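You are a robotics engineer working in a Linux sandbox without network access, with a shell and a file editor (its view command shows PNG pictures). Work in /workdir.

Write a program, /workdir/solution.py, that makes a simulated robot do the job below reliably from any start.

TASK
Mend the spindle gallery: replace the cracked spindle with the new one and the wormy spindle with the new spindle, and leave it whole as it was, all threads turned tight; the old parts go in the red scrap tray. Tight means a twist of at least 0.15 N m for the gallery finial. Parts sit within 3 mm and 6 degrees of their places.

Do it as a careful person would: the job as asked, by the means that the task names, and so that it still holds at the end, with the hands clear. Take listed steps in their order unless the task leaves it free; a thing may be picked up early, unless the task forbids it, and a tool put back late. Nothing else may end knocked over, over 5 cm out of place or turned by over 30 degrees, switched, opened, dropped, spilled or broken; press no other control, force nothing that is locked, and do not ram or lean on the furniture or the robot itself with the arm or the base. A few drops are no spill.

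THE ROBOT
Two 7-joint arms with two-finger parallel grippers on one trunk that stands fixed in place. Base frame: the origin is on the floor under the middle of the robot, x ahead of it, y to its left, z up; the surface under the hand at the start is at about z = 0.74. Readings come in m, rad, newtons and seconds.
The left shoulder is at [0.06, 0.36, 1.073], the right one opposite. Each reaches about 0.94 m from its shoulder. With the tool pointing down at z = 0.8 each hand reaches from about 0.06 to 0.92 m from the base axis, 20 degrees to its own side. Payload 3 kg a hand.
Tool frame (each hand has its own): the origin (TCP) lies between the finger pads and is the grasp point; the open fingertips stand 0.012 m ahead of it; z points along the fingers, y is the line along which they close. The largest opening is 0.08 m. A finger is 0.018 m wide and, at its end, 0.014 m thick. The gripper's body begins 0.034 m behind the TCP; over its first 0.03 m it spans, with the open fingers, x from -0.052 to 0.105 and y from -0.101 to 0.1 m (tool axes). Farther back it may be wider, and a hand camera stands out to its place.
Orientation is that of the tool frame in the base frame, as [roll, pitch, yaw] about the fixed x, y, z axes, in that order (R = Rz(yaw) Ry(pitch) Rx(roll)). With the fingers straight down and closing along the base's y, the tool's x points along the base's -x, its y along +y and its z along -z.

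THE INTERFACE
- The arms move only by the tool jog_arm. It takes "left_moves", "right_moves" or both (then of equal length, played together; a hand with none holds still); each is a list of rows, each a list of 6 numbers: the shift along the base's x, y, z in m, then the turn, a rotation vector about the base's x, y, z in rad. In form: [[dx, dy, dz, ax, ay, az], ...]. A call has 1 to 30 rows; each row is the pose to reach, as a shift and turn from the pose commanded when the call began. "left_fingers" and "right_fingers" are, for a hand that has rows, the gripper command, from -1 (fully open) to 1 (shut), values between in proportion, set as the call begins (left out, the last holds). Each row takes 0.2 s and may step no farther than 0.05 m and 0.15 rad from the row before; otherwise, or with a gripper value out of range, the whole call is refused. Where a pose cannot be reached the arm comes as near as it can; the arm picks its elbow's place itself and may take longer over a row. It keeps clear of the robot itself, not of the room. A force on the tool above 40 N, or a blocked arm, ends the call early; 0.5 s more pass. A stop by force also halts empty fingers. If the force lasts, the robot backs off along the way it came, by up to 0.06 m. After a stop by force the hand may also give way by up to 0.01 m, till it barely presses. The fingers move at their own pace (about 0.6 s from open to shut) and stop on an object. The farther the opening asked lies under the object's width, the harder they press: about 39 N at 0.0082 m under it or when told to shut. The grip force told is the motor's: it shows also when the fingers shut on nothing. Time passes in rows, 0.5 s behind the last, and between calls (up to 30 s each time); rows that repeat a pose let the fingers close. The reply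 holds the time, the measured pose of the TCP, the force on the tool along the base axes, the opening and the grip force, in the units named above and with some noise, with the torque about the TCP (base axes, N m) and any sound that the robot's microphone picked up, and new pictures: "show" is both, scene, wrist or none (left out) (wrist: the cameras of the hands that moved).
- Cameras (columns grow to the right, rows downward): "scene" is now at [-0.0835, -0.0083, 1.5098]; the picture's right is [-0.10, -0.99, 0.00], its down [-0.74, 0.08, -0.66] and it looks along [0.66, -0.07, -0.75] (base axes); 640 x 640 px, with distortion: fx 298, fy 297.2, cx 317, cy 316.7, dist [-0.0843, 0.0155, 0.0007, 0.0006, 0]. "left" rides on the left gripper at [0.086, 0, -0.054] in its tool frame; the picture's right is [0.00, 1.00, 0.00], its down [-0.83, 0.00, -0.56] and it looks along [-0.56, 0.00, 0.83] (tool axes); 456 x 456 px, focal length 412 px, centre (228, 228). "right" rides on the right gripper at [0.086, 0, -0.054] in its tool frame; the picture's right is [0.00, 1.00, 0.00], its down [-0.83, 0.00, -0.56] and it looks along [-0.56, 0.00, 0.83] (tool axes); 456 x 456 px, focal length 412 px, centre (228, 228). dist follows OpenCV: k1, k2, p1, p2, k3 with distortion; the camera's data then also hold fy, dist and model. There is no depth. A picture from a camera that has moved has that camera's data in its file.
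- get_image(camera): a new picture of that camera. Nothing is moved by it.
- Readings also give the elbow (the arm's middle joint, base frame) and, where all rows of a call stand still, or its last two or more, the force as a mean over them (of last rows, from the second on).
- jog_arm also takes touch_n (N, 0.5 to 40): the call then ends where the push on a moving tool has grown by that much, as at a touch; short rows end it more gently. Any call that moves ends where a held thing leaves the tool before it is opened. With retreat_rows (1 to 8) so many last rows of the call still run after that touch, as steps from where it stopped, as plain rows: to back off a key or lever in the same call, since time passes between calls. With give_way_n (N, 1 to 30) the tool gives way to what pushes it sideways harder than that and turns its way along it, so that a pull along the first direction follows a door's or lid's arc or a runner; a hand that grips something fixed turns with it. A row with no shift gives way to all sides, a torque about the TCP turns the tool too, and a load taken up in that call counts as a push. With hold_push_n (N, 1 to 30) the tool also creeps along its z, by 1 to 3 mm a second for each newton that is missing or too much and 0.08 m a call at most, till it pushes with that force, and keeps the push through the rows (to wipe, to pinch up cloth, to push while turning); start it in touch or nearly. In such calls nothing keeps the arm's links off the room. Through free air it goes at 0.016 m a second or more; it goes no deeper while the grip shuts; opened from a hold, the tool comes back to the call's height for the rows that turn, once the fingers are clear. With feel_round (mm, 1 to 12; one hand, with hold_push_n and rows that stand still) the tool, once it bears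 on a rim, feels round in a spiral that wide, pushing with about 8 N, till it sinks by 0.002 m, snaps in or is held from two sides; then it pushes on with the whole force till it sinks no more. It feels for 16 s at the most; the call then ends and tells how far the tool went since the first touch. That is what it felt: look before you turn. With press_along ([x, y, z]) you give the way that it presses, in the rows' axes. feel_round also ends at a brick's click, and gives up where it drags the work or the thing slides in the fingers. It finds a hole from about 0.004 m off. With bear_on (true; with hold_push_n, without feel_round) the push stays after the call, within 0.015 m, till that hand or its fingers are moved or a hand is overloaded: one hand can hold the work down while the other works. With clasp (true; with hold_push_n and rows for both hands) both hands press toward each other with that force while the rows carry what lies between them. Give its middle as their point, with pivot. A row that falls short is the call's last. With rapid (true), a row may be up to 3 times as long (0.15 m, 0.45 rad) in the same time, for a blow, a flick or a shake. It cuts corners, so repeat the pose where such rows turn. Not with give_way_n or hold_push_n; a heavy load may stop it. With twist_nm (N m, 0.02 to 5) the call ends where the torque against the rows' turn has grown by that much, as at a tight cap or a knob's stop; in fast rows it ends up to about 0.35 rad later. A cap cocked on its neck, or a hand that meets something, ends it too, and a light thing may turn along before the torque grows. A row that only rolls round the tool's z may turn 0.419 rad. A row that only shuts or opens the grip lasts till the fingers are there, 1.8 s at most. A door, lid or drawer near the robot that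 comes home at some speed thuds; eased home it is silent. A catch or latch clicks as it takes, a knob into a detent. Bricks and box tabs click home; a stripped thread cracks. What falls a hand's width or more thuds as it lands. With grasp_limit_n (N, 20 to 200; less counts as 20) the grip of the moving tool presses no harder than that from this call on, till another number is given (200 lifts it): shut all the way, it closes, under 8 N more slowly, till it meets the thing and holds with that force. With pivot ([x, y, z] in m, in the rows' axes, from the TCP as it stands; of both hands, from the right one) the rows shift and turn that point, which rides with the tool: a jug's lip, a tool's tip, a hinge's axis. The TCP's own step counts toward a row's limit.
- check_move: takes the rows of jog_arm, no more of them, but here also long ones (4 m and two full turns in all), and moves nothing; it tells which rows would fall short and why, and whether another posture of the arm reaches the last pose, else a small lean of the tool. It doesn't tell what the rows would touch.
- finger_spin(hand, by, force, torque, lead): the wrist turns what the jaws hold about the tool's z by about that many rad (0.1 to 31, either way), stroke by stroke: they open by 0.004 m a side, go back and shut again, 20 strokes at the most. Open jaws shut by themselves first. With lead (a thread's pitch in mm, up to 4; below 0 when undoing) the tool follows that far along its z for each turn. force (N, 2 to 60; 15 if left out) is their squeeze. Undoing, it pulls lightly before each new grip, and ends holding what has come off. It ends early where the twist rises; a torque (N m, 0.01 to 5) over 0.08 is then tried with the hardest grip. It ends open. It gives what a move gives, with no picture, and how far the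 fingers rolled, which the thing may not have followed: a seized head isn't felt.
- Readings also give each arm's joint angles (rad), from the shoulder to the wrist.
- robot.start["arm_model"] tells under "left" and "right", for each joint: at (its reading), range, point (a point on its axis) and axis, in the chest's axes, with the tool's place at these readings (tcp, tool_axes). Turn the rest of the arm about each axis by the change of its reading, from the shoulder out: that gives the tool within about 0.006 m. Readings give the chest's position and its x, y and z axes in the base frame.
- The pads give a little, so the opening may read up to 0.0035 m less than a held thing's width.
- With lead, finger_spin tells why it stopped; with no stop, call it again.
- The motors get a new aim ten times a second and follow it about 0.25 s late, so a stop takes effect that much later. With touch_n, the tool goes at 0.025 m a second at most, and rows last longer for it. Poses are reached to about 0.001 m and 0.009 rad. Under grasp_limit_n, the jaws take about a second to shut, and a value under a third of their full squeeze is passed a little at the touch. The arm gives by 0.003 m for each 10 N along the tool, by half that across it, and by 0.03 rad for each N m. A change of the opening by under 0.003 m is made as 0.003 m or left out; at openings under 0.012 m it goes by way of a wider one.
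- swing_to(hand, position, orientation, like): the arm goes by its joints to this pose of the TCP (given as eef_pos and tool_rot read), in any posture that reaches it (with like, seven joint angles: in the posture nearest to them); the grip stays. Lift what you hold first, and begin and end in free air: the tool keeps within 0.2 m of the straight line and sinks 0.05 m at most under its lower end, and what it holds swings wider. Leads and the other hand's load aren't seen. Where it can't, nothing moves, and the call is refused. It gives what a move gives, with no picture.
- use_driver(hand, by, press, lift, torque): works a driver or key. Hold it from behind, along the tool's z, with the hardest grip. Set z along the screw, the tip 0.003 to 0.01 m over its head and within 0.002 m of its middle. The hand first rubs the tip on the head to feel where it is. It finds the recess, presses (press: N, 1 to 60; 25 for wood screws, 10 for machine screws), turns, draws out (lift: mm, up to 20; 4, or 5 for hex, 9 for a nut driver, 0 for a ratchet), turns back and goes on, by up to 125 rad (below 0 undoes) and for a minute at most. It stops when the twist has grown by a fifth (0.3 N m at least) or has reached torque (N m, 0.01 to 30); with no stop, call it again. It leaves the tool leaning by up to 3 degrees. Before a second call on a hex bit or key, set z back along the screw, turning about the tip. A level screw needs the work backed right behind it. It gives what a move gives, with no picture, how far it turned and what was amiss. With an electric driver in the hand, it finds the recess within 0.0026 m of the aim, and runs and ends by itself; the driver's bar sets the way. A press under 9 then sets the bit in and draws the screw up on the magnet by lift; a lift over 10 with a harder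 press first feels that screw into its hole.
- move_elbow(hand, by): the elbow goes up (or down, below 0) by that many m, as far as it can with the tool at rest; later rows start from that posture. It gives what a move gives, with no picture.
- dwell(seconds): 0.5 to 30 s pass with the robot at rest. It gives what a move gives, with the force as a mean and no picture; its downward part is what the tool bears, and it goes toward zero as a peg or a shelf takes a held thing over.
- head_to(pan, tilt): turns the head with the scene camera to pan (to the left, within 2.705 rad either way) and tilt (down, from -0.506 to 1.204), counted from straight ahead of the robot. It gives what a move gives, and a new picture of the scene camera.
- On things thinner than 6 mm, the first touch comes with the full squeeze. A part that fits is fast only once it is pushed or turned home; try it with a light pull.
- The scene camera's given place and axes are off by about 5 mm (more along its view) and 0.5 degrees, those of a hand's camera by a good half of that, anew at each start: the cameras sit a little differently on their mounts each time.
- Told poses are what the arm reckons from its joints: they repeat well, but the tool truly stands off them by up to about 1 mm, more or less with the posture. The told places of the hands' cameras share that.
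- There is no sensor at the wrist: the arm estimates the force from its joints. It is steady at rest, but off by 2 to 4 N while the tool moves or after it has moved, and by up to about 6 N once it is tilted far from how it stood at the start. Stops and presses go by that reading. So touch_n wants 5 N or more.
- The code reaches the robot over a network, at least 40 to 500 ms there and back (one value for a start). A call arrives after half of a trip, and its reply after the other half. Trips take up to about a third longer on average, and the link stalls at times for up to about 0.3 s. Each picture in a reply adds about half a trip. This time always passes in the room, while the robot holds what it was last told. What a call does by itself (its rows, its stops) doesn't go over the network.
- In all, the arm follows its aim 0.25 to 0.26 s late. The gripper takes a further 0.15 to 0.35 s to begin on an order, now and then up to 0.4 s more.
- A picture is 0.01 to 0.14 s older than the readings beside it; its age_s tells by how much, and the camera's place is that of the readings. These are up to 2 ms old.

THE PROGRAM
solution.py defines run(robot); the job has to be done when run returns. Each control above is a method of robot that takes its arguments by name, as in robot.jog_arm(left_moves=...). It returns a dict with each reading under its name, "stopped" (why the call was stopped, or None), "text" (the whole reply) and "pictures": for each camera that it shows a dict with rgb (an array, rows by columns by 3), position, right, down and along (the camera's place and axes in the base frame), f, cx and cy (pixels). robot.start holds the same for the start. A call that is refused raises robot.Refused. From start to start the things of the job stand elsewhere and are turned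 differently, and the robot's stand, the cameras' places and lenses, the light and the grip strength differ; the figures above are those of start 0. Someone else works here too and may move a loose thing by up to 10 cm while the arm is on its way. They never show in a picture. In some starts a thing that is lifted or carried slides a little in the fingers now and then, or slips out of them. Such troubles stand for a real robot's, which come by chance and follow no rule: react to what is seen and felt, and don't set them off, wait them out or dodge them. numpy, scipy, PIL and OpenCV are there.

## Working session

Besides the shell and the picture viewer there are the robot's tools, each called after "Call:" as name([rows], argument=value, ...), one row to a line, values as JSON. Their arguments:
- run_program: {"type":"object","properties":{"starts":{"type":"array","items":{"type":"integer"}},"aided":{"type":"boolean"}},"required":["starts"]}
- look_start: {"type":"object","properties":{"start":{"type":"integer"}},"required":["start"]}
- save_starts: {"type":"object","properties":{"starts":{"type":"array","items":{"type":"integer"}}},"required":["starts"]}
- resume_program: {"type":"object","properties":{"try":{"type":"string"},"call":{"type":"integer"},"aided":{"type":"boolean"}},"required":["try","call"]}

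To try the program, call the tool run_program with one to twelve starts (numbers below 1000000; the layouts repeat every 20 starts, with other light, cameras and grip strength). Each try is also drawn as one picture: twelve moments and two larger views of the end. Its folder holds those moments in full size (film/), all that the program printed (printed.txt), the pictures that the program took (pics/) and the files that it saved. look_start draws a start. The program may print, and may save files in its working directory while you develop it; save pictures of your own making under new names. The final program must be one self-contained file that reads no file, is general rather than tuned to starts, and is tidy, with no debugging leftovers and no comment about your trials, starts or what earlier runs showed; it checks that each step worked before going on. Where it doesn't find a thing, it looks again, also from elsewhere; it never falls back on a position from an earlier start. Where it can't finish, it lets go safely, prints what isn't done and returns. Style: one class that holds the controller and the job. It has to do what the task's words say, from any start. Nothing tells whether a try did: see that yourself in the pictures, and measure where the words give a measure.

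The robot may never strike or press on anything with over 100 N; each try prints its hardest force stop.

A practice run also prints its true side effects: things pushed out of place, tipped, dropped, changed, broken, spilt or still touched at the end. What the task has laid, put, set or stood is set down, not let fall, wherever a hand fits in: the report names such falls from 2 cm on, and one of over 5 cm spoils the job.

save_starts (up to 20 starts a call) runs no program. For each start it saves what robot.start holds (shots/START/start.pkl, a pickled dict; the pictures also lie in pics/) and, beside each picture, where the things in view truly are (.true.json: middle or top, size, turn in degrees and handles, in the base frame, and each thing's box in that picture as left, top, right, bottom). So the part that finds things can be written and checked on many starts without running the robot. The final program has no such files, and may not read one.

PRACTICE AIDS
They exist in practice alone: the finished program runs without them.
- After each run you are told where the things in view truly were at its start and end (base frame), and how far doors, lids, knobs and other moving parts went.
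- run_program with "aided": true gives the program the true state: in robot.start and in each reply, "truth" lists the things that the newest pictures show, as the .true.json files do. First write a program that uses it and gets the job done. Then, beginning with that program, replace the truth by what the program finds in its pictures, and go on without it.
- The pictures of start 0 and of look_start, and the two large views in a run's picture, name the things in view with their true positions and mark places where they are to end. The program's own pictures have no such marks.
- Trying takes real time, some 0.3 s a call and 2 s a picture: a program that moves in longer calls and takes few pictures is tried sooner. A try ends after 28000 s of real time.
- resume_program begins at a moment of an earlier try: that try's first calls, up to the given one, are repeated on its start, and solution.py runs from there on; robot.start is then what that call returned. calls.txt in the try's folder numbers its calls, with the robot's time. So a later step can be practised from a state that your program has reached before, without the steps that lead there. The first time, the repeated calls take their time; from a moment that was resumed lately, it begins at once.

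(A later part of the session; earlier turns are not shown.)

```bash
cd /workdir && ls dev src && cat dev/build.sh && wc -l src/*.py && cp src/a_vision.py dev/a_vision_v25.py && cp src/b_job.py dev/b_job_v25.py && ls runs | tail -20
```

```text
dev:
a_vision_v21.py
a_vision_v22.py
a_vision_v23.py
a_vision_v24.py
b_job_v17.py
b_job_v18.py
b_job_v19_half.py
b_job_v20.py
b_job_v21.py
b_job_v22.py
b_job_v23.py
b_job_v24.py
base.py
build.sh
cases.pkl
data.py
dbg.py
fk.py
geo.py
hooks.py
layouts.py
lg.sh
mont.py
pf.py
sh.sh
st.py
t1.py
t10.py
t11.py
t12.py
t13.py
t14.py
t15.py
t16.py
t17.py
t18.py
t19.py
t2.py
t20.py
t21.py
t22.py
t23.py
t24.py
t25.py
t26.py
t27.py
t28.py
t29.py
t3.py
t30.py
t31.py
t32.py
t33.py
t34.py
t35.py
t36.py
t37.py
t38.py
t4.py
t40.py
t41.py
t42.py
t43.py
t44.py
t45.py
t46.py
t47.py
t48.py
t49.py
t5.py
t50.py
t6.py
t7.py
t8.py
t9.py
vis.py
x_drops.py
x_finial.py
x_finial61.py
x_force.py
x_jam.py
x_old.py
x_rail.py
x_reach.py
x_tight.py
x_wall.py

src:
a_vision.py
b_job.py
#!/bin/bash
cd /workdir
cat src/a_vision.py src/b_job.py > solution.py
[ "$1" = final ] || cat dev/hooks.py >> solution.py
for f in "${@:2}"; do cat $f >> solution.py; done
python3 -m py_compile solution.py && wc -l solution.py; rm -rf __pycache__; date
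  526 src/a_vision.py
 1224 src/b_job.py
 1750 total
034_start92
034_start93
034_start94
034_start95
034_start96
034_start97
034_start98
034_start99
035_start92
036_start92
037_start108
037_start109
037_start110
037_start111
037_start112
037_start114
037_start115
037_start116
037_start118
037_start125
```

```bash
cd /workdir && cat src/a_vision.py
```

```text
"""Mends the spindle gallery: swaps its cracked and its wormy spindle for the new ones.

One hand unscrews the finial and holds the top rail aside while the other changes the spindles.
Things are found by their colour and outline, and measured by fitting their shapes to the edges
in the pictures. Shapes are given in mm; everything else is in m and rad.
"""
import itertools
from contextlib import suppress
from types import SimpleNamespace as NS

import cv2
import numpy as np
from scipy.ndimage import gaussian_filter1d
from scipy.spatial.transform import Rotation

MM = 0.001
X, Y, UP = np.eye(3)


# ---------------------------------------------------------------- poses

def turn(vector):
    return Rotation.from_rotvec(vector).as_matrix()


def pose(p=(0, 0, 0), R=None):
    T = np.eye(4)
    T[:3, 3] = p
    if R is not None:
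        T[:3, :3] = R
    return T


def nudge(T, d):
    """T shifted by d[:3] and turned by d[3:], both in its own axes."""
    return T @ pose(d[:3], turn(d[3:]))


def place(T, points):
    return np.asarray(points, float) @ T[:3, :3].T + T[:3, 3]


def inverse(T):
    return pose(-T[:3, :3].T @ T[:3, 3], T[:3, :3].T)


def raised(T, height):
    return pose(UP * height) @ T


def apart(A, B):
    return float(np.linalg.norm(A[:3, 3] - B[:3, 3]))


def heading(T):
    return float(np.arctan2(T[1, 0], T[0, 0]))


def tilt(T):
    return float(np.arccos(np.clip(T[2, 2], -1, 1)))


def unit(v):
    return v / np.maximum(np.linalg.norm(v, axis=-1, keepdims=True), 1e-12)


def lattice(span, step, axes=(X, Y)):
    """Shifts on a square grid that reaches span along each of the axes, both ways."""
    line = np.arange(-round(span / step), round(span / step) + 1) * step
    return np.array(list(itertools.product(line, repeat=len(axes)))) @ np.array(axes)


def turned(T, angles, axis=UP):
    """Copies of pose T, turned on the spot by each of the angles."""
    return [pose(T[:3, 3], turn(axis * angle) @ T[:3, :3]) for angle in angles]


# ---------------------------------------------------------------- shapes

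def box(size, z, at=(0, 0)):
    low = np.array([at[0] - size[0] / 2, at[1] - size[1] / 2, z[0]]) * MM
    high = np.array([at[0] + size[0] / 2, at[1] + size[1] / 2, z[1]]) * MM
    return NS(kind='box', low=low, high=high)


def lathe(profile, at=(0, 0), lift=0):
    """A turned solid; the profile lists (height, radius) from the bottom up."""
    z, r = np.array(profile, float).T * MM
    z, at = z + lift * MM, np.array(at) * MM
    return NS(kind='lathe', z=z, r=r, at=at, low=np.r_[at - r.max(), z[0]], high=np.r_[at + r.max(), z[-1]])


def bore(radius, z, at=(0, 0)):
    return NS(kind='bore', r=radius * MM, z=z * MM, at=np.array(at) * MM)


def thing(tint, shapes, trim=(), screens=(), inset=1.5):
    """shapes have the tint, from inset within their outline on; trim is of another colour; screens only hide edges."""
    return NS(tint=tint, shapes=[*shapes, *trim], tinted=len(shapes), inset=inset * MM,
              solids=[s for s in (*shapes, *trim, *screens) if s.kind != 'bore'])


def hidden(solids, points, eye, skin=0.15 * MM):
    """Which points have one of the solids between them and the eye."""
    way = eye - points
    way[np.abs(way) < 1e-9] = 1e-9
    out = np.zeros(len(points), bool)
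    for s in solids:
        a, b = (s.low + skin - points) / way, (s.high - skin - points) / way
        enter = np.maximum(np.minimum(a, b).max(1), 0)
        leave = np.minimum(np.maximum(a, b).min(1), 1)
        hit = np.flatnonzero((enter < leave) & ~out)
        if s.kind == 'lathe' and len(hit):
            t = np.linspace(enter[hit], leave[hit], 40, axis=1)
            q = points[hit, None] + t[..., None] * way[hit, None]
            radius = np.linalg.norm(q[..., :2] - s.at, axis=2)
            hit = hit[(radius < np.interp(q[..., 2], s.z, s.r) - skin).any(1)]
        out[hit] = True
    return out


def ring(at, radius, z, gap):
    angle = np.linspace(0, 2 * np.pi, int(np.clip(2 * np.pi * radius / gap, 12, 64)), endpoint=False)
    out = np.c_[np.cos(angle), np.sin(angle), 0 * angle]
    return np.r_[at, z] + radius * out, np.cross(UP, out), out


def outline(s, eye, gap):
    """Yields (points, tangents, outward directions, is-silhouette) for the edges of a shape."""
    if s.kind == 'bore':
        points, tangents, out = ring(s.at, s.r, s.z, gap / 2)
        if eye[2] > s.z:
            yield points, tangents, -out, np.ones(len(points), bool)
    elif s.kind == 'box':
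        axes = np.eye(3)
        for k, i, j in ((0, 1, 2), (1, 2, 0), (2, 0, 1)):
            count = max(2, int((s.high[k] - s.low[k]) / gap / 2))
            along = np.linspace(s.low[k], s.high[k], count + 2)[1:-1]
            for (si, ci), (sj, cj) in itertools.product(((-1, s.low[i]), (1, s.high[i])),
                                                        ((-1, s.low[j]), (1, s.high[j]))):
                faces = int(si * (eye[i] - ci) > 0) + int(sj * (eye[j] - cj) > 0)
                if faces:
                    yield (np.outer(along, axes[k]) + ci * axes[i] + cj * axes[j], np.tile(axes[k], (count, 1)),
                           np.tile(si * axes[i] + sj * axes[j], (count, 1)), np.full(count, faces == 1))
    else:
        z, r = np.r_[s.z[0], s.z, s.z[-1]], np.r_[0, s.r, 0]
        slope = unit(np.c_[np.diff(r), np.diff(z)])
        e = eye[:2] - s.at
        far, bearing = np.linalg.norm(e) + 1e-9, np.arctan2(e[1], e[0])
        for i, (dr, dz) in enumerate(slope):
            if i:
                points, tangents, out = ring(s.at, r[i], z[i], gap)
                normals = [b * out - a * UP for a, b in slope[i - 1:i + 1]]
                faces = sum(((n * (eye - points)).sum(1) > 0).astype(int) for n in normals)
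                bend = slope[i - 1, 0] * dz - slope[i - 1, 1] * dr
                keep = ((faces == 1) & (bend > 0)) | ((faces == 2) & (bend > 0.6))
                yield points[keep], tangents[keep], (normals[0] + normals[1])[keep], faces[keep] == 1
            cosine = (r[i] + (eye[2] - z[i]) * dr / dz) / far if dz > 0.1 else 1.0
            count = round((z[i + 1] - z[i]) / gap)
            if abs(cosine) < 1 and count:
                share = (np.arange(count) + 0.5) / count
                for angle in (bearing + np.arccos(cosine), bearing - np.arccos(cosine)):
                    out = np.array([np.cos(angle), np.sin(angle), 0])
                    step = (r[i + 1] - r[i]) * out + (z[i + 1] - z[i]) * UP
                    yield (np.r_[s.at, z[i]] + r[i] * out + np.outer(share, step), np.tile(unit(step), (count, 1)),
                           np.tile(dz * out - dr * UP, (count, 1)), np.ones(count, bool))


# ---------------------------------------------------------------- the things of the job

SPINDLE_PROFILE = [(-11.2, 2.75), (-9.3, 4.5), (0, 4.5), (0, 9.45), (7.8, 9.45), (10.4, 6.1), (15.2, 8.1),
                   (19.8, 6.1), (32.1, 10.45), (41.6, 10.5), (65.8, 5.85), (71.2, 8.15), (76, 6), (79.3, 9.5),
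                   (87.6, 9.5), (87.6, 4.05), (96.2, 4.05), (98.5, 2.1)]
FINIAL_PROFILE = [(0, 13.1), (10.3, 13.1), (13.2, 7.5), (17.5, 9.3), (25, 7.1), (30, 0.2)]
POST_PROFILE = [(44, 11), (48.6, 7.85), (62.2, 12.2), (84, 7.85), (90.6, 11)]

# Places in the gallery's own axes: x across it, away from the robot, y along it, z up from its underside.
SLOTS = (-102, -52, 52, 102)
POSTS = (-152, 0, 152)
TABLE_Z, SLOT_Z, RAIL_Z, FINIAL_Z = -12, 22, 117, 124
STAND_HOLES, STAND_Z = (-30, 30), 24

BOARD = [box((90, 389), (TABLE_Z, 0))] + [box((14, 33), (0, 16.5), (x, y)) for x in (-30, 30) for y in (-168, 168)]
FRAME = [box((44, 340), (0, SLOT_Z))] + [
    part for xy in ((0, y) for y in POSTS)
    for part in (box((25.2, 25.2), (22, 44), xy), lathe(POST_PROFILE, xy), box((25, 25), (90.6, 109.8), xy))]
STUD = lathe([(109.8, 2.9), (129, 2.9), (130, 2)])
PINS = [lathe([(109.8, 4), (120, 4), (122.5, 2.2)], (0, y)) for y in POSTS if y]


def rail_shapes(z):
    """The rail's bar and its holes, with its middle at that height."""
    return [box((34, 340), (z - 7, z + 7))], [bore(5, z + 7, (0, y)) for y in SLOTS + POSTS if y]


def gallery(slots=SLOTS, rail=True, finial=True):
    """The gallery with spindles in these slots, and with or without its rail and finial."""
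    spindles = [lathe(SPINDLE_PROFILE, (0, y), SLOT_Z) for y in slots]
    holes = [bore(4.9, SLOT_Z, (0, y)) for y in SLOTS if y not in slots]
    if not rail:
        return thing('teal', FRAME, [STUD, *PINS, *holes, *spindles], BOARD)
    bar, rail_holes = rail_shapes(RAIL_Z)
    top = lathe(FINIAL_PROFILE, lift=FINIAL_Z) if finial else STUD
    return thing('teal', FRAME + bar, [top, *rail_holes], BOARD + spindles)


def stand(holes=STAND_HOLES):
    """The stand with spindles in these holes."""
    return thing('wood', [box((50, 120), (0, STAND_Z))] + [lathe(SPINDLE_PROFILE, (0, y), STAND_Z) for y in holes],
                 [bore(4.9, STAND_Z, (0, y)) for y in STAND_HOLES if y not in holes])


SPINDLE = thing('wood', [lathe(SPINDLE_PROFILE)])
PALE_SPINDLE = thing('pale', SPINDLE.shapes)
SPINDLE_AREA = 2100  # in square mm: what a spindle that lies on a surface hides of it
FINIAL = thing('gold', [lathe(FINIAL_PROFILE)])
RAIL = thing('teal', *rail_shapes(0))
TRAY = thing('red', [box((133, 188), (0, 34.5))], inset=4)
TRAY_FLOOR = 4
TRAY_WALLS = [box((135, 190), (0, TRAY_FLOOR))] + [
    wall for k in (-1, 1) for wall in (box((3, 190), (0, 35), (66 * k, 0)), box((135, 3), (0, 35), (0, 93.5 * k)))]


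# ---------------------------------------------------------------- pictures

def ramp(value, low, high):
    return np.clip((value - low) / (high - low), 0, 1)


def make_view(picture, mount, covers, cast=None):
    """A picture with its camera's pose and its colour maps.

    covers are (solids, pose) that block the sight. cast is about the hue in which this camera shows grey; without
    it, the picture has to be a wide one, which is mostly grey.
    """
    told = pose(picture['position'], Rotation.from_matrix(
        np.c_[picture['right'], picture['down'], picture['along']]).as_matrix())
    rgb = cv2.GaussianBlur(np.asarray(picture['rgb'], np.float32), (0, 0), 0.6)
    level = np.log(cv2.GaussianBlur(rgb, (0, 0), 0.7) + 8)
    hue = level[..., :2] - level[..., 1:]
    cast = np.median(hue, (0, 1)) if cast is None else cast
    hue -= np.median(np.vstack([hue[np.abs(hue - cast).max(2) < 0.15], cast]), 0)
    reddish, yellowish = hue[..., 0], hue[..., 1]
    red, gold = ramp(reddish - yellowish, 0.2, 0.5), ramp(yellowish, 0.4, 0.6) * ramp(reddish, -0.2, 0.0)
    wood = ramp(yellowish, 0.07, 0.18) * ramp(reddish, -0.15, 0.0) * (1 - red) * (1 - gold)
    tints = dict(teal=ramp(-reddish, 0.1, 0.4), red=red, gold=gold, plain=1 - ramp(np.abs(hue).max(2), 0.1, 0.2),
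                 wood=wood, pale=wood * (1 - ramp(reddish + yellowish, 0.4, 0.48)))
    return NS(rgb=rgb, tints=tints, told=told, eye=nudge(told, mount), covers=list(covers), cast=cast,
              focal=np.array([picture['f'], picture.get('fy', picture['f'])]),
              centre=np.array([picture['cx'], picture['cy']]), dist=picture.get('dist'))


def tinted(view, tint):
    """The view with one of its colour maps in place of the picture, which leaves few edges to mistake."""
    return NS(**{**vars(view), 'rgb': np.dstack([view.tints[tint] * 200] * 3).astype(np.float32)})


def project(view, points, eye=None):
    q = place(inverse(view.eye if eye is None else eye), points)
    depth = np.maximum(q[..., 2], 1e-4)
    x, y = np.clip(q[..., 0] / depth, -2, 2), np.clip(q[..., 1] / depth, -2, 2)
    if view.dist is not None:
        k1, k2, p1, p2, k3 = view.dist
        r2 = x * x + y * y
        gain = 1 + r2 * (k1 + r2 * (k2 + r2 * k3))
        x, y = (x * gain + 2 * p1 * x * y + p2 * (r2 + 2 * x * x), y * gain + 2 * p2 * x * y + p1 * (r2 + 2 * y * y))
    return np.stack([x, y], -1) * view.focal + view.centre


def in_frame(view, pixels, margin=0):
    rows, columns = view.rgb.shape[:2]
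    u, v = pixels[..., 0], pixels[..., 1]
    return (u >= margin) & (v >= margin) & (u <= columns - 1 - margin) & (v <= rows - 1 - margin)


def sample(image, pixels):
    flat = np.asarray(pixels, np.float32).reshape(-1, 2)
    padded = np.zeros((len(flat) // 1000 + 1, 1000, 2), np.float32)
    padded.reshape(-1, 2)[:len(flat)] = flat
    values = cv2.remap(image, padded, None, cv2.INTER_LINEAR, borderMode=cv2.BORDER_REPLICATE)
    return values.reshape(-1, *image.shape[2:])[:len(flat)].reshape(*pixels.shape[:-1], *image.shape[2:])


def behind(view, points, things, skin=0.15 * MM):
    """Which points lie behind one of the things, which are (solids, pose)."""
    out = np.zeros(len(points), bool)
    for solids, T in things:
        out |= hidden(solids, place(inverse(T), points), place(inverse(T), view.eye[:3, 3]), skin)
    return out


def in_sight(view, points):
    return in_frame(view, project(view, points), 3) & ~behind(view, points, view.covers)


def covered(view, things):
    """The view, with these things blocking the sight as well."""
    return NS(**{**vars(view), 'covers': view.covers + list(things)})


def pixel_size(view, T):
    return max(apart(view.eye, T), 0.1) / view.focal[0]


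def trace(view, what, T, spacing=3.0):
    """The visible edge points of a thing at pose T, with their pixels and outward normals there."""
    eye = place(inverse(T), view.eye[:3, 3])
    parts = [(*edge, np.full(len(edge[0]), i < what.tinted)) for i, s in enumerate(what.shapes)
             for edge in outline(s, eye, spacing * pixel_size(view, T))]
    nothing = (*np.empty((3, 0, 3)), *np.empty((2, 0), bool))
    points, tangents, outward, silhouette, coloured = (np.concatenate(c) for c in zip(nothing, *parts))
    keep = np.flatnonzero(in_sight(view, place(T, points)))
    keep = keep[~hidden(what.solids, points[keep], eye)]
    points = points[keep]
    pixels = project(view, place(T, points))
    along = unit(project(view, place(T, points + 1e-4 * tangents[keep])) - pixels)
    normals = np.c_[along[:, 1], -along[:, 0]]
    out = project(view, place(T, points + 1e-4 * outward[keep])) - pixels
    normals *= np.where((normals * out).sum(1) < 0, -1, 1)[:, None]
    return NS(points=points, pixels=pixels, normals=normals, silhouette=silhouette[keep], tinted=coloured[keep])


def contrast(view, what, T, shifts, inset):
    """For each shift of pose T: how far the thing's tint lies just inside its outline and not just outside."""
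    marks = trace(view, what, T, 5.0)
    rim = np.flatnonzero(marks.silhouette & marks.tinted)
    if len(rim) < 8:
        return np.zeros(len(shifts))
    rim = rim[np.linspace(0, len(rim) - 1, min(len(rim), 70)).astype(int)]
    pixels = project(view, place(T, marks.points[rim]) + shifts[:, None])
    out = max(1.5, inset / pixel_size(view, T)) * marks.normals[rim]
    tint = view.tints[what.tint]
    return ((sample(tint, pixels - out) - sample(tint, pixels + out)) * in_frame(view, pixels)).mean(1)


def search(views, what, poses, shifts, inset, count=1):
    """The best few of all poses with all shifts, by contrast, no two at the same place and turned alike."""
    scores = np.array([sum(contrast(view, what, T, shifts, inset) for view in views) for T in poses])
    found = []
    for _ in range(count):
        i, j = np.unravel_index(scores.argmax(), scores.shape)
        found.append(pose(shifts[j]) @ poses[i])
        alike = [np.trace(T[:3, :3].T @ poses[i][:3, :3]) > 2.5 for T in poses]
        scores[np.ix_(alike, np.linalg.norm(shifts - shifts[j], axis=1) < 4 * inset)] = -np.inf
    return found


def find_edges(view, marks, reach):
    """For each mark, how far along its normal the clearest edge within reach lies, and how sure that is."""
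    steps = np.arange(-reach - 2, reach + 2.01, 0.5)
    along = marks.normals[:, ::-1] * [-1, 1]
    lines = marks.pixels[:, None] + steps[None, :, None] * marks.normals[:, None]
    colours = sum(sample(view.rgb, lines + k * along[:, None]) for k in (-1, 0, 1)) / 3
    slope = np.linalg.norm(gaussian_filter1d(colours, 1.4, axis=1, order=1, mode='nearest'), axis=2) * 2
    clarity = slope / (np.linalg.norm(colours, axis=2).mean(1, keepdims=True) + 40)
    peak = (slope >= np.roll(slope, 1, 1)) & (slope > np.roll(slope, -1, 1)) & (np.abs(steps) <= reach)
    score = peak * clarity / (clarity + 0.04) * np.exp(-0.5 * (steps / reach) ** 2)
    best = np.clip(score.argmax(1), 1, len(steps) - 2)
    rows = np.arange(len(best))
    a, b, c = (slope[rows, best + k] for k in (-1, 0, 1))
    offset = steps[best] + 0.5 * np.clip((a - c) / np.minimum(2 * (a - 2 * b + c), -1e-6), -0.5, 0.5)
    return offset, peak[rows, best] * ramp(clarity[rows, best], 0.008, 0.038)


def fit(views, what, T, spread, reach=6, axes=None, mount=None):
    """Refines pose T so that the thing's edges lie on those in the pictures, up to reach pixels away.

    spread is how far the pose may be off, along and about its own axes or those of the pose axes. With
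    a mount, the camera's offset from its told place is refined too. support is the share of the outline
    that was found.
    """
    axes = T if axes is None else axes
    rest = inverse(axes) @ T
    spread, x = np.maximum(spread, 1e-6), np.zeros(6)
    if mount is not None:
        spread, x = np.r_[spread, [3 * MM] * 3, [0.006] * 3], np.r_[x, mount]
    for reach in np.geomspace(reach, 2, 4 + int(reach / 2)).round():
        found = []
        for view in views:
            if mount is not None:
                view.eye = nudge(view.told, x[6:])
            marks = trace(view, what, nudge(axes, x[:6]) @ rest)
            if marks.silhouette.sum() >= 6:
                offset, sure = find_edges(view, marks, reach)
                found.append((view, marks, marks.pixels + offset[:, None] * marks.normals, sure))
        if not found:
            return NS(T=T, support=0.0, contrast=0.0, mount=mount)

        def misses(x):
            at = nudge(axes, x[:6]) @ rest
            return np.concatenate([
                ((project(v, place(at, m.points), None if mount is None else nudge(v.told, x[6:])) - seen)
                 * m.normals).sum(1) for v, m, seen, _ in found])

        sure, miss = np.concatenate([f[3] for f in found]), misses(x)
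        J = np.stack([(misses(x + 1e-5 * e) - miss) / 1e-5 for e in np.eye(len(x))], 1) * spread
        step = np.zeros(len(x))
        for scale in np.geomspace(reach / 2, max(0.6, reach / 6), 6):
            weight = sure / (1 + ((miss + J @ step) / scale) ** 2) ** 2 / 4
            step = -np.linalg.solve(J.T @ (J * weight[:, None]) + np.eye(len(x)), J.T @ (weight * miss) + x / spread)
        x = x + step * spread
    good = (np.abs(miss + J @ step) < 1.0) & (sure > 0.3)
    T = nudge(axes, x[:6]) @ rest
    return NS(T=T, support=float(good[np.concatenate([f[1].silhouette for f in found])].mean()), mount=x[6:],
              contrast=float(np.mean([contrast(f[0], what, T, np.zeros((1, 3)), what.inset) for f in found])))


def merit(found):
    return found.support * found.contrast


def gaps(points, obstacles):
    """How far each point is from the nearest of the obstacles, which are (solids, pose)."""
    gap = np.full(len(points), np.inf)
    for solids, T in obstacles:
        local = place(inverse(T), points)
        for s in solids:
            x, y, z = (local - np.clip(local, s.low, s.high)).T
            if s.kind == 'lathe':
                x, y = np.maximum(np.hypot(*(local[:, :2] - s.at).T) - s.r.max(), 0), 0
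            gap = np.minimum(gap, np.sqrt(x * x + y * y + z * z))
    return gap


def locate(view, what, guess, span, angles=(0,), spread=(5 * MM, 5 * MM, 0, 0, 0, 0.05), avoid=()):
    """The best fit of a thing that stands level within span of the guess, turned by one of the angles."""
    step = np.clip(span / 30, 3 * MM, 8 * MM)
    shifts = lattice(span, step)
    shifts = shifts[gaps(guess[:3, 3] + shifts, avoid) > 0.02]
    pitch = abs(angles[1] - angles[0]) if len(angles) > 1 else 0.0
    fits = []
    for T in search([view], what, turned(guess, angles), shifts, 4 * MM, count=3):
        finer = turned(T, np.unique(np.linspace(-0.6, 0.6, 7) * pitch))
        T, = search([view], what, finer, lattice(1.5 * step, step / 4), 2 * MM)
        fits.append(fit([view], what, T, spread, reach=np.clip(3 * MM / pixel_size(view, T), 2, 6)))
    return max(fits, key=merit)


def strays(views, tint, points, alike):
    """The points that show the tint in two views and lack it in none. Known things alike in tint do not count."""
    def shows(view, points):
        pixels = project(view, points)
        return in_frame(view, pixels) & (sample(view.tints[tint], pixels) > 0.5)

    points = points[sum(shows(view, points) for view in views) >= 2]
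    for view in views:
        lacking = np.flatnonzero(~shows(view, points))
        points = np.delete(points, lacking[in_sight(view, points[lacking])], 0)
    seen = [shows(view, points) & in_sight(view, points) for view in views]
    apart_from_known = sum(mask & ~behind(view, points + 0.3 * unit(points - view.eye[:3, 3]), alike, -2 * MM)
                           for mask, view in zip(seen, views))
    return points[(apart_from_known >= 1) & (apart_from_known + sum(seen) >= 4)]


def rods(points, length, radius):
    """Yields the middle and direction of straight runs among the points, the fullest first."""
    dice = np.random.default_rng(0)
    while len(points) >= 8:
        a, b = points[dice.integers(len(points), size=(2, 300))]
        off = points - (a + b)[:, None] / 2
        along = (off * unit(b - a)[:, None]).sum(2)
        near = (np.abs(along) < length / 2) & ((off ** 2).sum(2) - along ** 2 < radius ** 2)
        best = near[near.sum(1).argmax()]
        if best.sum() < 8:
            return
        run, points = points[best], points[~best]
        yield run.mean(0), np.linalg.svd(run - run.mean(0), full_matrices=False)[2][0]


def lying(way):
    """The rotation that points z that way and keeps y level, with x pointing downward."""
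    return turn(UP * np.arctan2(way[1], way[0])) @ turn(Y * np.arccos(np.clip(way[2], -1, 1)))


def fit_along(views, what, centre, way):
    """The best fit of a thing that lies with its middle near the centre and its length about along the way."""
    body = what.solids[0]
    size, middle = body.high - body.low, (body.high + body.low) / 2
    along = lattice(size.max() / 2, size.max() / 40, [way])
    shifts = (along[:, None] + lattice(0.3 * np.median(size), 3 * MM, lying(way).T[:2])).reshape(-1, 3)
    if what is RAIL:
        turns = [[lying(way) @ turn(UP * roll) @ np.array([Y, UP, X]).T] for roll in np.arange(6) * np.pi / 6]
    elif what is FINIAL:
        turns = [[turn(UP * yaw) @ turn(Y * tip) for yaw in np.arange(12 if tip else 1) * np.pi / 6]
                 for tip in (0.0, 0.8, 1.5, 2.0)]
        shifts = lattice(6 * MM, 2 * MM, np.eye(3))
    else:
        turns = [[lying(way)], [lying(-way)]]
    maps, spread, fits = [tinted(view, what.tint) for view in views], np.repeat([5 * MM, 0.15], 3), []
    for choice in turns:
        T, = search(views, what, [pose(centre - R @ middle, R) for R in choice], shifts, 2.5 * MM)
        T = fit(maps, what, T, spread, 8, T @ pose(middle)).T
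        fits.append(fit(views, what, T, spread / 2, 4, T @ pose(middle)))
    found = max(fits, key=merit)
    return NS(**vars(found), centre=place(found.T, middle), way=found.T[:3, size.argmax()])


def find_fallen(views, what, points, possible, support):
    """The pose of a thing that lies any way among these points, with its middle at a possible place, or None."""
    size, fits = what.solids[0].high - what.solids[0].low, []
    for centre, way in itertools.islice(rods(points[possible(points)], size.max(), 0.6 * np.median(size)), 6):
        steep = what is not FINIAL and abs(way[2]) > 0.75
        found = max((fit_along(views, what, centre, along) for along in ([way, UP] if steep else [way])), key=merit)
        for _ in range(3):
            again = fit_along(views, what, found.centre, found.way) if 0.08 < merit(found) < 0.45 else found
            if merit(again) < merit(found) + 0.005:
                break
            found = again
        if found.support > support and found.contrast > 0.25 and possible(found.centre[None])[0]:
            fits.append(found)
            if merit(found) > 0.45:
                break
    return max(fits, key=merit).T if fits else None


def blemishes(view, T):
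    """Of the side of a spindle that faces the camera: the share that is dark, and the longest dark mark."""
    eye = place(inverse(T), view.eye[:3, 3])
    z, angle = np.meshgrid(np.arange(22, 64, 0.5) * MM, np.arctan2(eye[1], eye[0]) + np.linspace(-0.9, 0.9, 33),
                           indexing='ij')
    radius = np.interp(z, SPINDLE.shapes[0].z, SPINDLE.shapes[0].r)
    points = np.stack([radius * np.cos(angle), radius * np.sin(angle), z], -1)
    shade = np.pad(sample(view.rgb, project(view, place(T, points))).sum(2), 8, 'edge')
    dark = (shade < 0.62 * cv2.morphologyEx(shade, cv2.MORPH_CLOSE, np.ones((15, 15), np.uint8)))[8:-8, 8:-8]
    stats = cv2.connectedComponentsWithStats(dark.astype(np.uint8))[2]
    return NS(share=float(dark.mean()), length=stats[1:, cv2.CC_STAT_HEIGHT].max(initial=0) * 0.5 * MM)
```

```bash
cd /workdir && sed -n 1,420p src/b_job.py
```

```text
# ---------------------------------------------------------------- the robot

SIDE = {'left': 1, 'right': -1}
TABLE_HEIGHT = 0.74
FINGERTIP = 12
STUD_LENGTH = 6
ARM_ROOM = 0.14
FINIAL_LYING = 2.0  # how far the axis of a finial that lies on its side is from upright
HALF_TURN = np.arange(-6, 6) * np.pi / 12
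FULL_TURN = np.arange(-12, 12) * np.pi / 12

# The hand behind its fingers, in the tool's axes: body, connector, camera, its bracket, grip handle, wrist.
HAND = [box((42, 204), (-112, -34)), box((26, 34), (-83, -44), (-40, 0)), box((39, 30), (-85, -47), (93.5, 0)),
        box((55, 16), (-100, -70), (52.5, 0)), box((110, 180), (-152, -112)), box((90, 90), (-270, -152))]
CAMERA = pose([0.086, 0, -0.054], np.array([Y, [-0.8276, 0, -0.5613], [-0.5613, 0, 0.8276]]).T)


def fingers(opening):
    half = opening / MM / 2
    return [part for k in (-1, 1) for part in (box((19, 15), (-12, 12.5), (0, k * (half + 7))),
                                               box((23, 25), (-34, -10), (0, k * (half + 13))))]


def skin(boxes, gap=8 * MM):
    """Points all over the faces of the boxes."""
    points = []
    for s in boxes:
        lines = [np.linspace(a, b, int((b - a) / gap) + 2) for a, b in zip(s.low, s.high)]
        grid = np.array(list(itertools.product(*lines)))
        points.append(grid[((grid == s.low) | (grid == s.high)).any(1)])
    return np.vstack(points)


HAND_SKIN = skin(HAND)


def tool_pose(p=(0, 0, 0), yaw=0.0, lean=0.0):
    """Fingers down. At yaw 0 the camera is on the robot's side; lean tips the fingers away from the camera."""
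    return pose(p, turn(UP * yaw) @ turn(-Y * lean) @ np.diag([-1.0, 1.0, -1.0]))


def tool_yaw(T):
    return float(np.arctan2(-T[0, 1], T[1, 1]))


def viewpoint(target, distance, yaw=0.0, lean=0.0):
    """The tool pose at which the hand's camera looks at the target from that distance."""
    T = tool_pose(yaw=yaw, lean=lean)
    return pose(target - place(T @ CAMERA, UP * distance)) @ T


def untwisted(grip):
    """A tool pose that is given in a part's axes, turned round the part's z until it has no yaw."""
    return pose(R=turn(-UP * tool_yaw(grip))) @ grip


def grip_lean(grip):
    """The lean of a tool pose that is given in a part's axes."""
    return float(np.arctan2(-grip[2, 0], -grip[2, 2]))


def wrap(angle):
    return (angle + np.pi) % (2 * np.pi) - np.pi


def upright(T):
    return pose(T[:3, 3], turn(UP * heading(T)))


def at(x=0.0, y=0.0, z=0.0):
    """A shift given in mm, as a pose."""
    return pose(np.array([x, y, z]) * MM)


def make_part(name, what, widths, holds, leans, slack=6):
    """A thing to be moved, with the ways to hold it.

    The jaws close across its shaft's z, to one of the widths, at one of the holds along it. To be put in its
    place it has to be held by the first width, within slack of the first hold, and with a lean between the
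    leans. home tells that it is still, or again, in its seat; T is its pose while it is known to lie loose.
    """
    return NS(name=name, what=what, widths=np.array(widths) * MM, holds=np.array(holds) * MM, leans=leans,
              slack=slack * MM, shaft=np.eye(4), home=True, T=None, last_seen=None)


def make_spindle(name, scrap=False):
    return make_part(name, SPINDLE, (19, 21), (83, 37, 4), None if scrap else (0.15, 1.05))


class GalleryMender:
    """The controller of both arms, and the job."""

    RESTING_POSTURE = [0.6, -0.75, -0.6, 2.55, -0.45, 1.27, 0.3]
    FINIAL_GRIP = tool_pose([0, 0, 14 * MM])
    TIGHT_TWIST = 0.25
    NUDGES = ((0, 0), (0, 0), (1.3, 0), (-1.3, 0), (0, 1.3), (0, -1.3), (2.5, 0), (-2.5, 0))

    def __init__(self, robot):
        self.robot = robot
        self.now = robot.start
        self.shoulder = {hand: np.add(self.now['chest position'], self.now['arm_model'][hand]['point'][0])
                         for hand in SIDE}
        self.mount, self.cast = {camera: np.zeros(6) for camera in (*SIDE, 'scene')}, {}
        self.load = dict.fromkeys(SIDE)
        self.holder = self.fitter = None
        self.setbacks, self.blocked = 0, []
        self.base = self.stand = self.tray = self.stud = None
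        self.table, self.table_views = TABLE_HEIGHT, []
        self.filled, self.stocked = list(SLOTS), list(STAND_HOLES)
        self.scrap, self.scrapped = [], 0
        self.finial = make_part('finial', FINIAL, (26,), (5,), (-0.02, 0.02))
        self.rail = make_part('top rail', RAIL, (34, 14), sorted(range(-150, 151, 25), key=abs), (1.2, 1.65), 90)
        self.old = [make_spindle(name, scrap=True) for name in ('cracked spindle', 'wormy spindle')]
        self.undone = [f'the {part.name} is not {goal}' for part in self.old for goal in ('in the tray', 'replaced')]

    # ------------------------------------------------------------ controller

    def call(self, control, **arguments):
        """Runs one control and returns why it stopped, if it did."""
        self.now = getattr(self.robot, control)(**arguments)
        return self.now['stopped']

    def fell_short(self):
        return 'out of reach' in self.now['text']

    def wound_up(self):
        """Whether the last call fell short because a joint came to its end."""
        return self.fell_short() and 'at its end' in self.now['text']

    def tool(self, hand):
        return pose(self.now[hand + '_eef_pos'], Rotation.from_euler('xyz', self.now[hand + '_tool_rot']).as_matrix())

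    def opening(self, hand):
        return self.now[hand + '_opening']

    def held(self, hand):
        """The pose of the part in the hand."""
        return self.tool(hand) @ inverse(self.load[hand].grip)

    def bearing(self, hand, T):
        way = T[:3, 3] - self.shoulder[hand]
        return np.arctan2(way[1], way[0])

    def roll(self, hand, T):
        """About how far the last joint is from the middle of its range at tool pose T, as a turn to the left."""
        return wrap(tool_yaw(T) - self.bearing(hand, T) + SIDE[hand] * np.pi / 4)

    def in_reach(self, hand, T):
        way = place(T, -0.21 * UP) - self.shoulder[hand]
        along = way @ T[:3, 2]
        stretch = np.hypot(along, np.linalg.norm(way - along * T[:3, 2]) - 0.088)
        return 0.2 < stretch < 0.705 and abs(self.roll(hand, T)) < 2.75

    def arm_gap(self, hand, T):
        """How far the hand at tool pose T is from the middle line of the other arm."""
        other, = set(SIDE) - {hand}
        wrist, palm = place(self.tool(other), np.outer([-0.21, -0.05], UP))
        joints = np.array([self.shoulder[other], self.now[other + '_elbow'], wrist, palm])
        arm = np.linspace(joints[:-1], joints[1:], 8).reshape(-1, 3)
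        return np.linalg.norm(place(T, HAND_SKIN[::10])[:, None] - arm, axis=2).min()

    def path(self, hand, start, goal, step, turn_step):
        """Poses straight to the goal; the tool rolls the way round that the wrist allows."""
        axis = np.cross(start[:3, 2], goal[:3, 2])
        swing = unit(axis) * np.arctan2(np.linalg.norm(axis), start[:3, 2] @ goal[:3, 2])
        twist = heading(inverse(pose(R=turn(swing)) @ start) @ goal)
        allowed = self.roll(hand, start) + self.bearing(hand, start) - self.roll(hand, goal) - self.bearing(hand, goal)
        twist = allowed + wrap(twist - allowed)
        count = int(max(apart(start, goal) / step, np.hypot(twist, np.linalg.norm(swing)) / turn_step)) + 1
        return [pose((1 - k) * start[:3, 3] + k * goal[:3, 3], turn(swing * k) @ start[:3, :3] @ turn(UP * twist * k))
                for k in np.arange(1, count + 1) / count]

    def rows(self, hand, poses):
        tool = self.tool(hand)
        return {hand + '_moves': [[*map(float, T[:3, 3] - tool[:3, 3]),
                                   *map(float, Rotation.from_matrix(T[:3, :3] @ tool[:3, :3].T).as_rotvec())]
                                  for T in poses]}

    def route(self, hand, start, goal):
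        """The corners of a way to the goal: over the gallery, or with a load no higher than need be."""
        part = self.load[hand]
        top = self.table + (0.172 if self.finial.home else 0.152) + (part.hang if part else 0.03)
        for height in [*np.arange(min(start[2, 3], goal[2, 3]) if part else top, top, 0.02), top]:
            ends = [raised(end, height - end[2, 3]) if end[2, 3] < height - 0.005 else end for end in (start, goal)]
            if height == top or all(self.clearance(T, part.width, part) > 0.008
                                    for T in self.path(hand, *ends, 0.015, 0.1)):
                return [end for end in ends if end is not start and end is not goal] + [goal]

    def can_visit(self, hand, *goals):
        """Whether the arm gets to the goals, one after the other, from its present posture."""
        poses = [self.tool(hand)]
        for goal in goals:
            for corner in self.route(hand, poses[-1], goal):
                poses += self.path(hand, poses[-1], corner, 1.0, 0.7)
        return 'every row is in reach' in self.robot.check_move(**self.rows(hand, poses[1:31]))['text']

    def jog(self, hand, goal, step=0.04, turn_step=0.125, **options):
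        """Moves the tool straight to the goal, and returns why it stopped, if it did."""
        while True:
            poses = self.path(hand, self.tool(hand), goal, step, turn_step)
            stopped = self.call('jog_arm', **self.rows(hand, poses[:22]), **options)
            if self.check_loads(hand):
                continue
            if stopped or len(poses) <= 22 or apart(self.tool(hand), poses[21]) > 0.005 or self.fell_short():
                return stopped

    def move(self, hand, goal, step=0.04, **options):
        """A move that has to arrive."""
        stopped = self.jog(hand, goal, step, **options)
        if stopped or apart(self.tool(hand), goal) > 0.008:
            raise RuntimeError(f'the {hand} hand did not get through ({stopped or "out of reach"})')

    def settle(self, hand, goal, point=(0, 0, 0)):
        """Moves until the point, given in the tool's axes, is as near to its goal as the arm can bring it."""
        self.move(hand, goal, 0.02)
        for _ in range(4):
            tool = self.tool(hand)
            miss = place(goal, point) - place(tool, point)
            askew = Rotation.from_matrix(goal[:3, :3] @ tool[:3, :3].T).magnitude()
            if np.linalg.norm(miss[:2]) < 0.3 * MM and abs(miss[2]) < 0.7 * MM and askew < 0.006:
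                break
            if np.linalg.norm(self.now[hand + '_ft_force']) > 14:
                raise RuntimeError(f'the {hand} hand bears on something')
            self.move(hand, goal if askew >= 0.006 else pose(miss) @ tool)

    def come_down(self, hand, goal, beyond=0.0):
        """Lowers the tool to the goal, or that much beyond it, slowly at the last. Tells whether it met something."""
        return bool(self.jog(hand, raised(goal, 0.008), 0.01, touch_n=7)
                    or self.jog(hand, raised(goal, -beyond), 0.002, touch_n=6))

    def travel(self, hand, goal, strict=True):
        """Goes to the goal round the known things; unless strict, as near to it as the arm reaches."""
        step = 0.025 if self.load[hand] else 0.04
        for corner in self.route(hand, self.tool(hand), goal):
            if strict:
                self.move(hand, corner, step)
            elif self.jog(hand, corner, step):
                raise RuntimeError(f'the {hand} hand met something ({self.now["stopped"]})')

    def park(self, hand):
        """Brings the hand back beside the work, and its arm into a posture far from the ends of its joints."""
        spot = [0.42, 0.41 * SIDE[hand], 1.1]
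        self.travel(hand, tool_pose(spot), strict=False)
        if self.tool(hand)[2, 3] < 1.0:
            self.jog(hand, raised(self.tool(hand), spot[2] - self.tool(hand)[2, 3]))
        if np.abs(np.subtract(self.now[hand + '_joint angles'], self.RESTING_POSTURE)).max() > 0.3:
            self.call('swing_to', hand=hand, position=spot, orientation=[np.pi, 0.0, np.pi], like=self.RESTING_POSTURE)

    def unfold(self, hand):
        """Brings the arm from its rest out over the gallery, a posture from which it gets to all sides and back."""
        self.park(hand)
        self.travel(hand, self.base @ at(z=FINIAL_Z + 70) @ tool_pose(), strict=False)

    def set_jaws(self, hand, opening, **options):
        self.call('jog_arm', **{hand + '_moves': [[0.0] * 6], hand + '_fingers': float(1 - opening / 0.04)}, **options)

    def grasp(self, hand, part, grip):
        """Shuts the jaws on the part; grip is the tool's pose in the part's axes."""
        self.set_jaws(hand, 0.0, grasp_limit_n=200)
        width = min(part.widths, key=lambda width: abs(width - MM - self.opening(hand)))
        if not -5 * MM < self.opening(hand) - width < 2 * MM:
            self.set_jaws(hand, min(0.08, max(part.widths[0], self.opening(hand)) + 0.014))
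            raise RuntimeError(f'the jaws did not get a proper hold of the {part.name}')
        part.grip = nudge(grip, [0, inverse(grip)[1, 3], 0, 0, 0, 0])
        part.width, part.home, part.T, self.load[hand] = width, False, None, part
        part.hang = max(0.03, self.tool(hand)[2, 3] - place(self.held(hand), skin(part.what.solids))[:, 2].min())

    def release(self, hand):
        part = self.load[hand]
        part.last_seen, self.load[hand] = self.held(hand), None
        self.set_jaws(hand, part.width + 0.013)

    def check_loads(self, busy):
        """Notes parts that have slipped out of the jaws. Tells whether the last call was cut short by that."""
        cut_short = 'left the tool' in (self.now['stopped'] or '')
        if cut_short:
            self.call('dwell', seconds=1.0)
        for hand, part in self.load.items():
            if part and (self.opening(hand) < 4 * MM or self.now[hand + '_gripper_force'] < 3):
                part.last_seen, self.load[hand] = self.held(hand), None
                if hand == busy:
                    raise RuntimeError(f'the {part.name} slipped out of the {hand} hand')
                print(f'The {part.name} slipped out of the {hand} hand; it will be picked up again.')
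        return cut_short

    # ------------------------------------------------------------ seeing

    def look(self, camera):
        picture = self.robot.get_image(camera=camera)['pictures'][camera]
        covers = [(fingers(self.opening(hand)) + ([] if hand == camera else HAND), self.tool(hand)) for hand in SIDE]
        view = make_view(picture, self.mount[camera], covers, self.cast.get(camera))
        self.cast[camera] = view.cast
        return view

    def look_from(self, hand, T):
        """A view from tool pose T, or as near to it as the arm reaches. An arm that winds itself up starts afresh."""
        self.travel(hand, T, strict=False)
        if self.wound_up() and not self.load[hand]:
            self.park(hand)
            self.travel(hand, T, strict=False)
        return self.look(hand)

    def look_at_gallery(self, hand, point, distance, yaw=0.0, lean=0.0):
        return self.look_from(hand, self.base @ viewpoint(np.array(point) * MM, distance, yaw, lean))

    def look_at_table(self, hand, spot, distance, yaw, lean):
        """A view of a spot on the table. Where the other arm is in the way, it is taken more from the side."""
        tool = self.tool(hand)
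        for k in range(20):
            aside = pose(spot + Y * SIDE[hand] * 0.03 * max(k - 8, 0), turn(-X * SIDE[hand] * 0.05 * min(k, 8)))
            T = aside @ viewpoint(0.03 * UP, distance, yaw, lean)
            room = [self.arm_gap(hand, way) for way in (tool, *self.path(hand, tool, T, 0.08, 0.5))]
            if room[-1] > ARM_ROOM and min(room) > min(ARM_ROOM, room[0] - 0.02):
                break
        return self.look_from(hand, T)

    def gallery(self):
        return gallery(self.filled, self.rail.home, self.finial.home)

    def obstacles(self, tint=None):
        """The known things as (solids, pose); with a tint, only the fixed ones of that colour."""
        whole = self.gallery()
        teal = whole.solids[:whole.tinted]
        known = [('teal', teal, self.base), ('wood', whole.solids[len(teal):], self.base),
                 ('wood', stand(self.stocked).solids, self.stand), ('red', TRAY_WALLS, self.tray)]
        known += [(None, part.what.solids, part.T) for part in (self.finial, self.rail)]
        known += [(None, SPINDLE.solids, T) for T in self.scrap]
        return [(solids, T) for colour, solids, T in known if T is not None and tint in (None, colour)]

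    def clearance(self, T, opening, load=None):
        """How near the hand, and its load if given, come to the known things; the fingers may come a bit nearer."""
        body, tips, things = place(T, HAND_SKIN), place(T, skin(fingers(opening), 5 * MM)), self.obstacles()
        if load:
            body = np.vstack([body, place(T @ inverse(load.grip), skin(load.what.solids))])
        return min(gaps(body, things).min(), gaps(tips, things).min() + 2.5 * MM, body[:, 2].min() - self.table)

    def has_room(self, hand, T, opening, margin=3 * MM):
        """Whether the hand can come down to tool pose T."""
        return (self.in_reach(hand, T) and place(T, skin(fingers(opening), 1.0))[:, 2].min() > self.table + 0.5 * MM
                and all(self.clearance(raised(T, height), opening) > margin for height in (0, 0.02, 0.05, 0.09))
                and self.arm_gap(hand, raised(T, 0.16)) > ARM_ROOM)

    def past_load(self, hand, view):
        """The view, with what the hand holds blocking the sight."""
        return covered(view, [(self.load[hand].what.solids, self.held(hand))] if self.load[hand] else [])

    def measure_base(self, views):
        """Measures the gallery anew, since it has some play in its cleats."""
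        for span in (2 * MM, 6 * MM):
            found = max((fit(views, self.gallery(), pose(shift) @ self.base, [2 * MM, 2 * MM, MM, 0.002, 0.002, 0.006])
                         for shift in lattice(span, 2 * MM)), key=lambda f: f.support)
            if found.support > 0.45:
                self.base = upright(found.T)
                return found.T
        raise RuntimeError('the gallery is not to be seen where it stood')

    def measure_load(self, hand, view):
        """Measures how the part sits in the jaws, since it may have slid or turned. Tells whether it was seen."""
        part, tool = self.load[hand], self.tool(hand)

        def best_fit(guesses):
            return max((fit([view], part.what, T, [3 * MM, 0.7 * MM, 3 * MM, 0.005, 0.04, 0.005], axes=tool)
                        for T in guesses), key=merit)

        poses = [nudge(tool, [0, 0, 0, 0, angle, 0]) @ inverse(part.grip) for angle in np.linspace(-0.4, 0.4, 21)]
        shifts = lattice(0.018, 1.5 * MM, tool[:3, [0, 2]].T)
        shifts = np.vstack([shifts + across for across in lattice(1.5 * MM, 1.5 * MM, [tool[:3, 1]])])
        found = best_fit([self.held(hand), *search([view], part.what, poses, shifts, 1.5 * MM, count=3)])
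        found = best_fit(pose(tool[:3, 0] * x * MM) @ found.T for x in range(-8, 9, 2))
        if merit(found) < 0.2:
            self.check_loads(hand)
            return False
        part.grip = inverse(found.T) @ tool
        return True

    def look_past_load(self, hand):
        """Measures the load, and returns the view past it. A load that cannot be made out is set down."""
        part, view = self.load[hand], self.look(hand)
        if not self.measure_load(hand, view):
            self.lay_aside(hand)
            raise RuntimeError(f'the {part.name} was not to be seen in the {hand} hand')
        return self.past_load(hand, view)

    def under(self, points, height=0.0):
        """The spots on the table under the points, or that high over it."""
        return points * [1, 1, 0] + (self.table + height) * UP

    def spots_round(self, T, step):
        """Spots on the table under T and round it, the nearest first, but none far behind the gallery."""
        spots = self.under(T[:3, 3]) + sorted(lattice(step, step), key=np.linalg.norm)
        return [spots[0], *spots[1:][place(inverse(self.base), spots[1:])[:, 0] < 0.08]]

    def seek(self, hand, name, what, guess, angles):
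        """Finds a thing that stands on the table near the guess, looking round more widely if need be.

        A find counts only in a view that is aimed right at it, and so shows the whole thing.
        """
        for spot in self.spots_round(guess, 0.16):
            for _ in range(3):
                view = self.past_load(hand, self.look_at_table(hand, spot, 0.36, 0.0, -0.15))
                found = locate(view, what, pose(spot), 0.14, angles, avoid=[(BOARD, self.base)])
                if apart(found.T, pose(spot)) < 0.04 and found.contrast > 0.25 and found.support + found.contrast > 1.0:
                    return found.T, view
                if apart(found.T, pose(spot)) < 0.04 or merit(found) < 0.12:
                    break
                spot = found.T[:3, 3]
        raise RuntimeError(f'the {name} is not to be found')

    def seek_tray(self, hand):
        """Finds the tray, and the spindles in it by how much of its floor they hide."""
        self.tray, view = self.seek(hand, 'scrap tray', TRAY, self.tray, HALF_TURN)
        floor = lattice(0.09, 2 * MM)
        floor = place(self.tray @ at(z=TRAY_FLOOR + 10), floor[np.abs(floor[:, 0]) < 0.063])
        bare = sample(view.tints['red'] + view.tints['gold'], project(view, floor)) > 0.5
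        taken = floor[in_sight(view, floor) & ~bare]
        runs = itertools.islice(rods(taken, 0.11, 0.012), round(len(taken) * 2 ** 2 / SPINDLE_AREA))
        self.scrap = [pose(middle, lying(way)) @ at(z=-44) for middle, way in runs]
```

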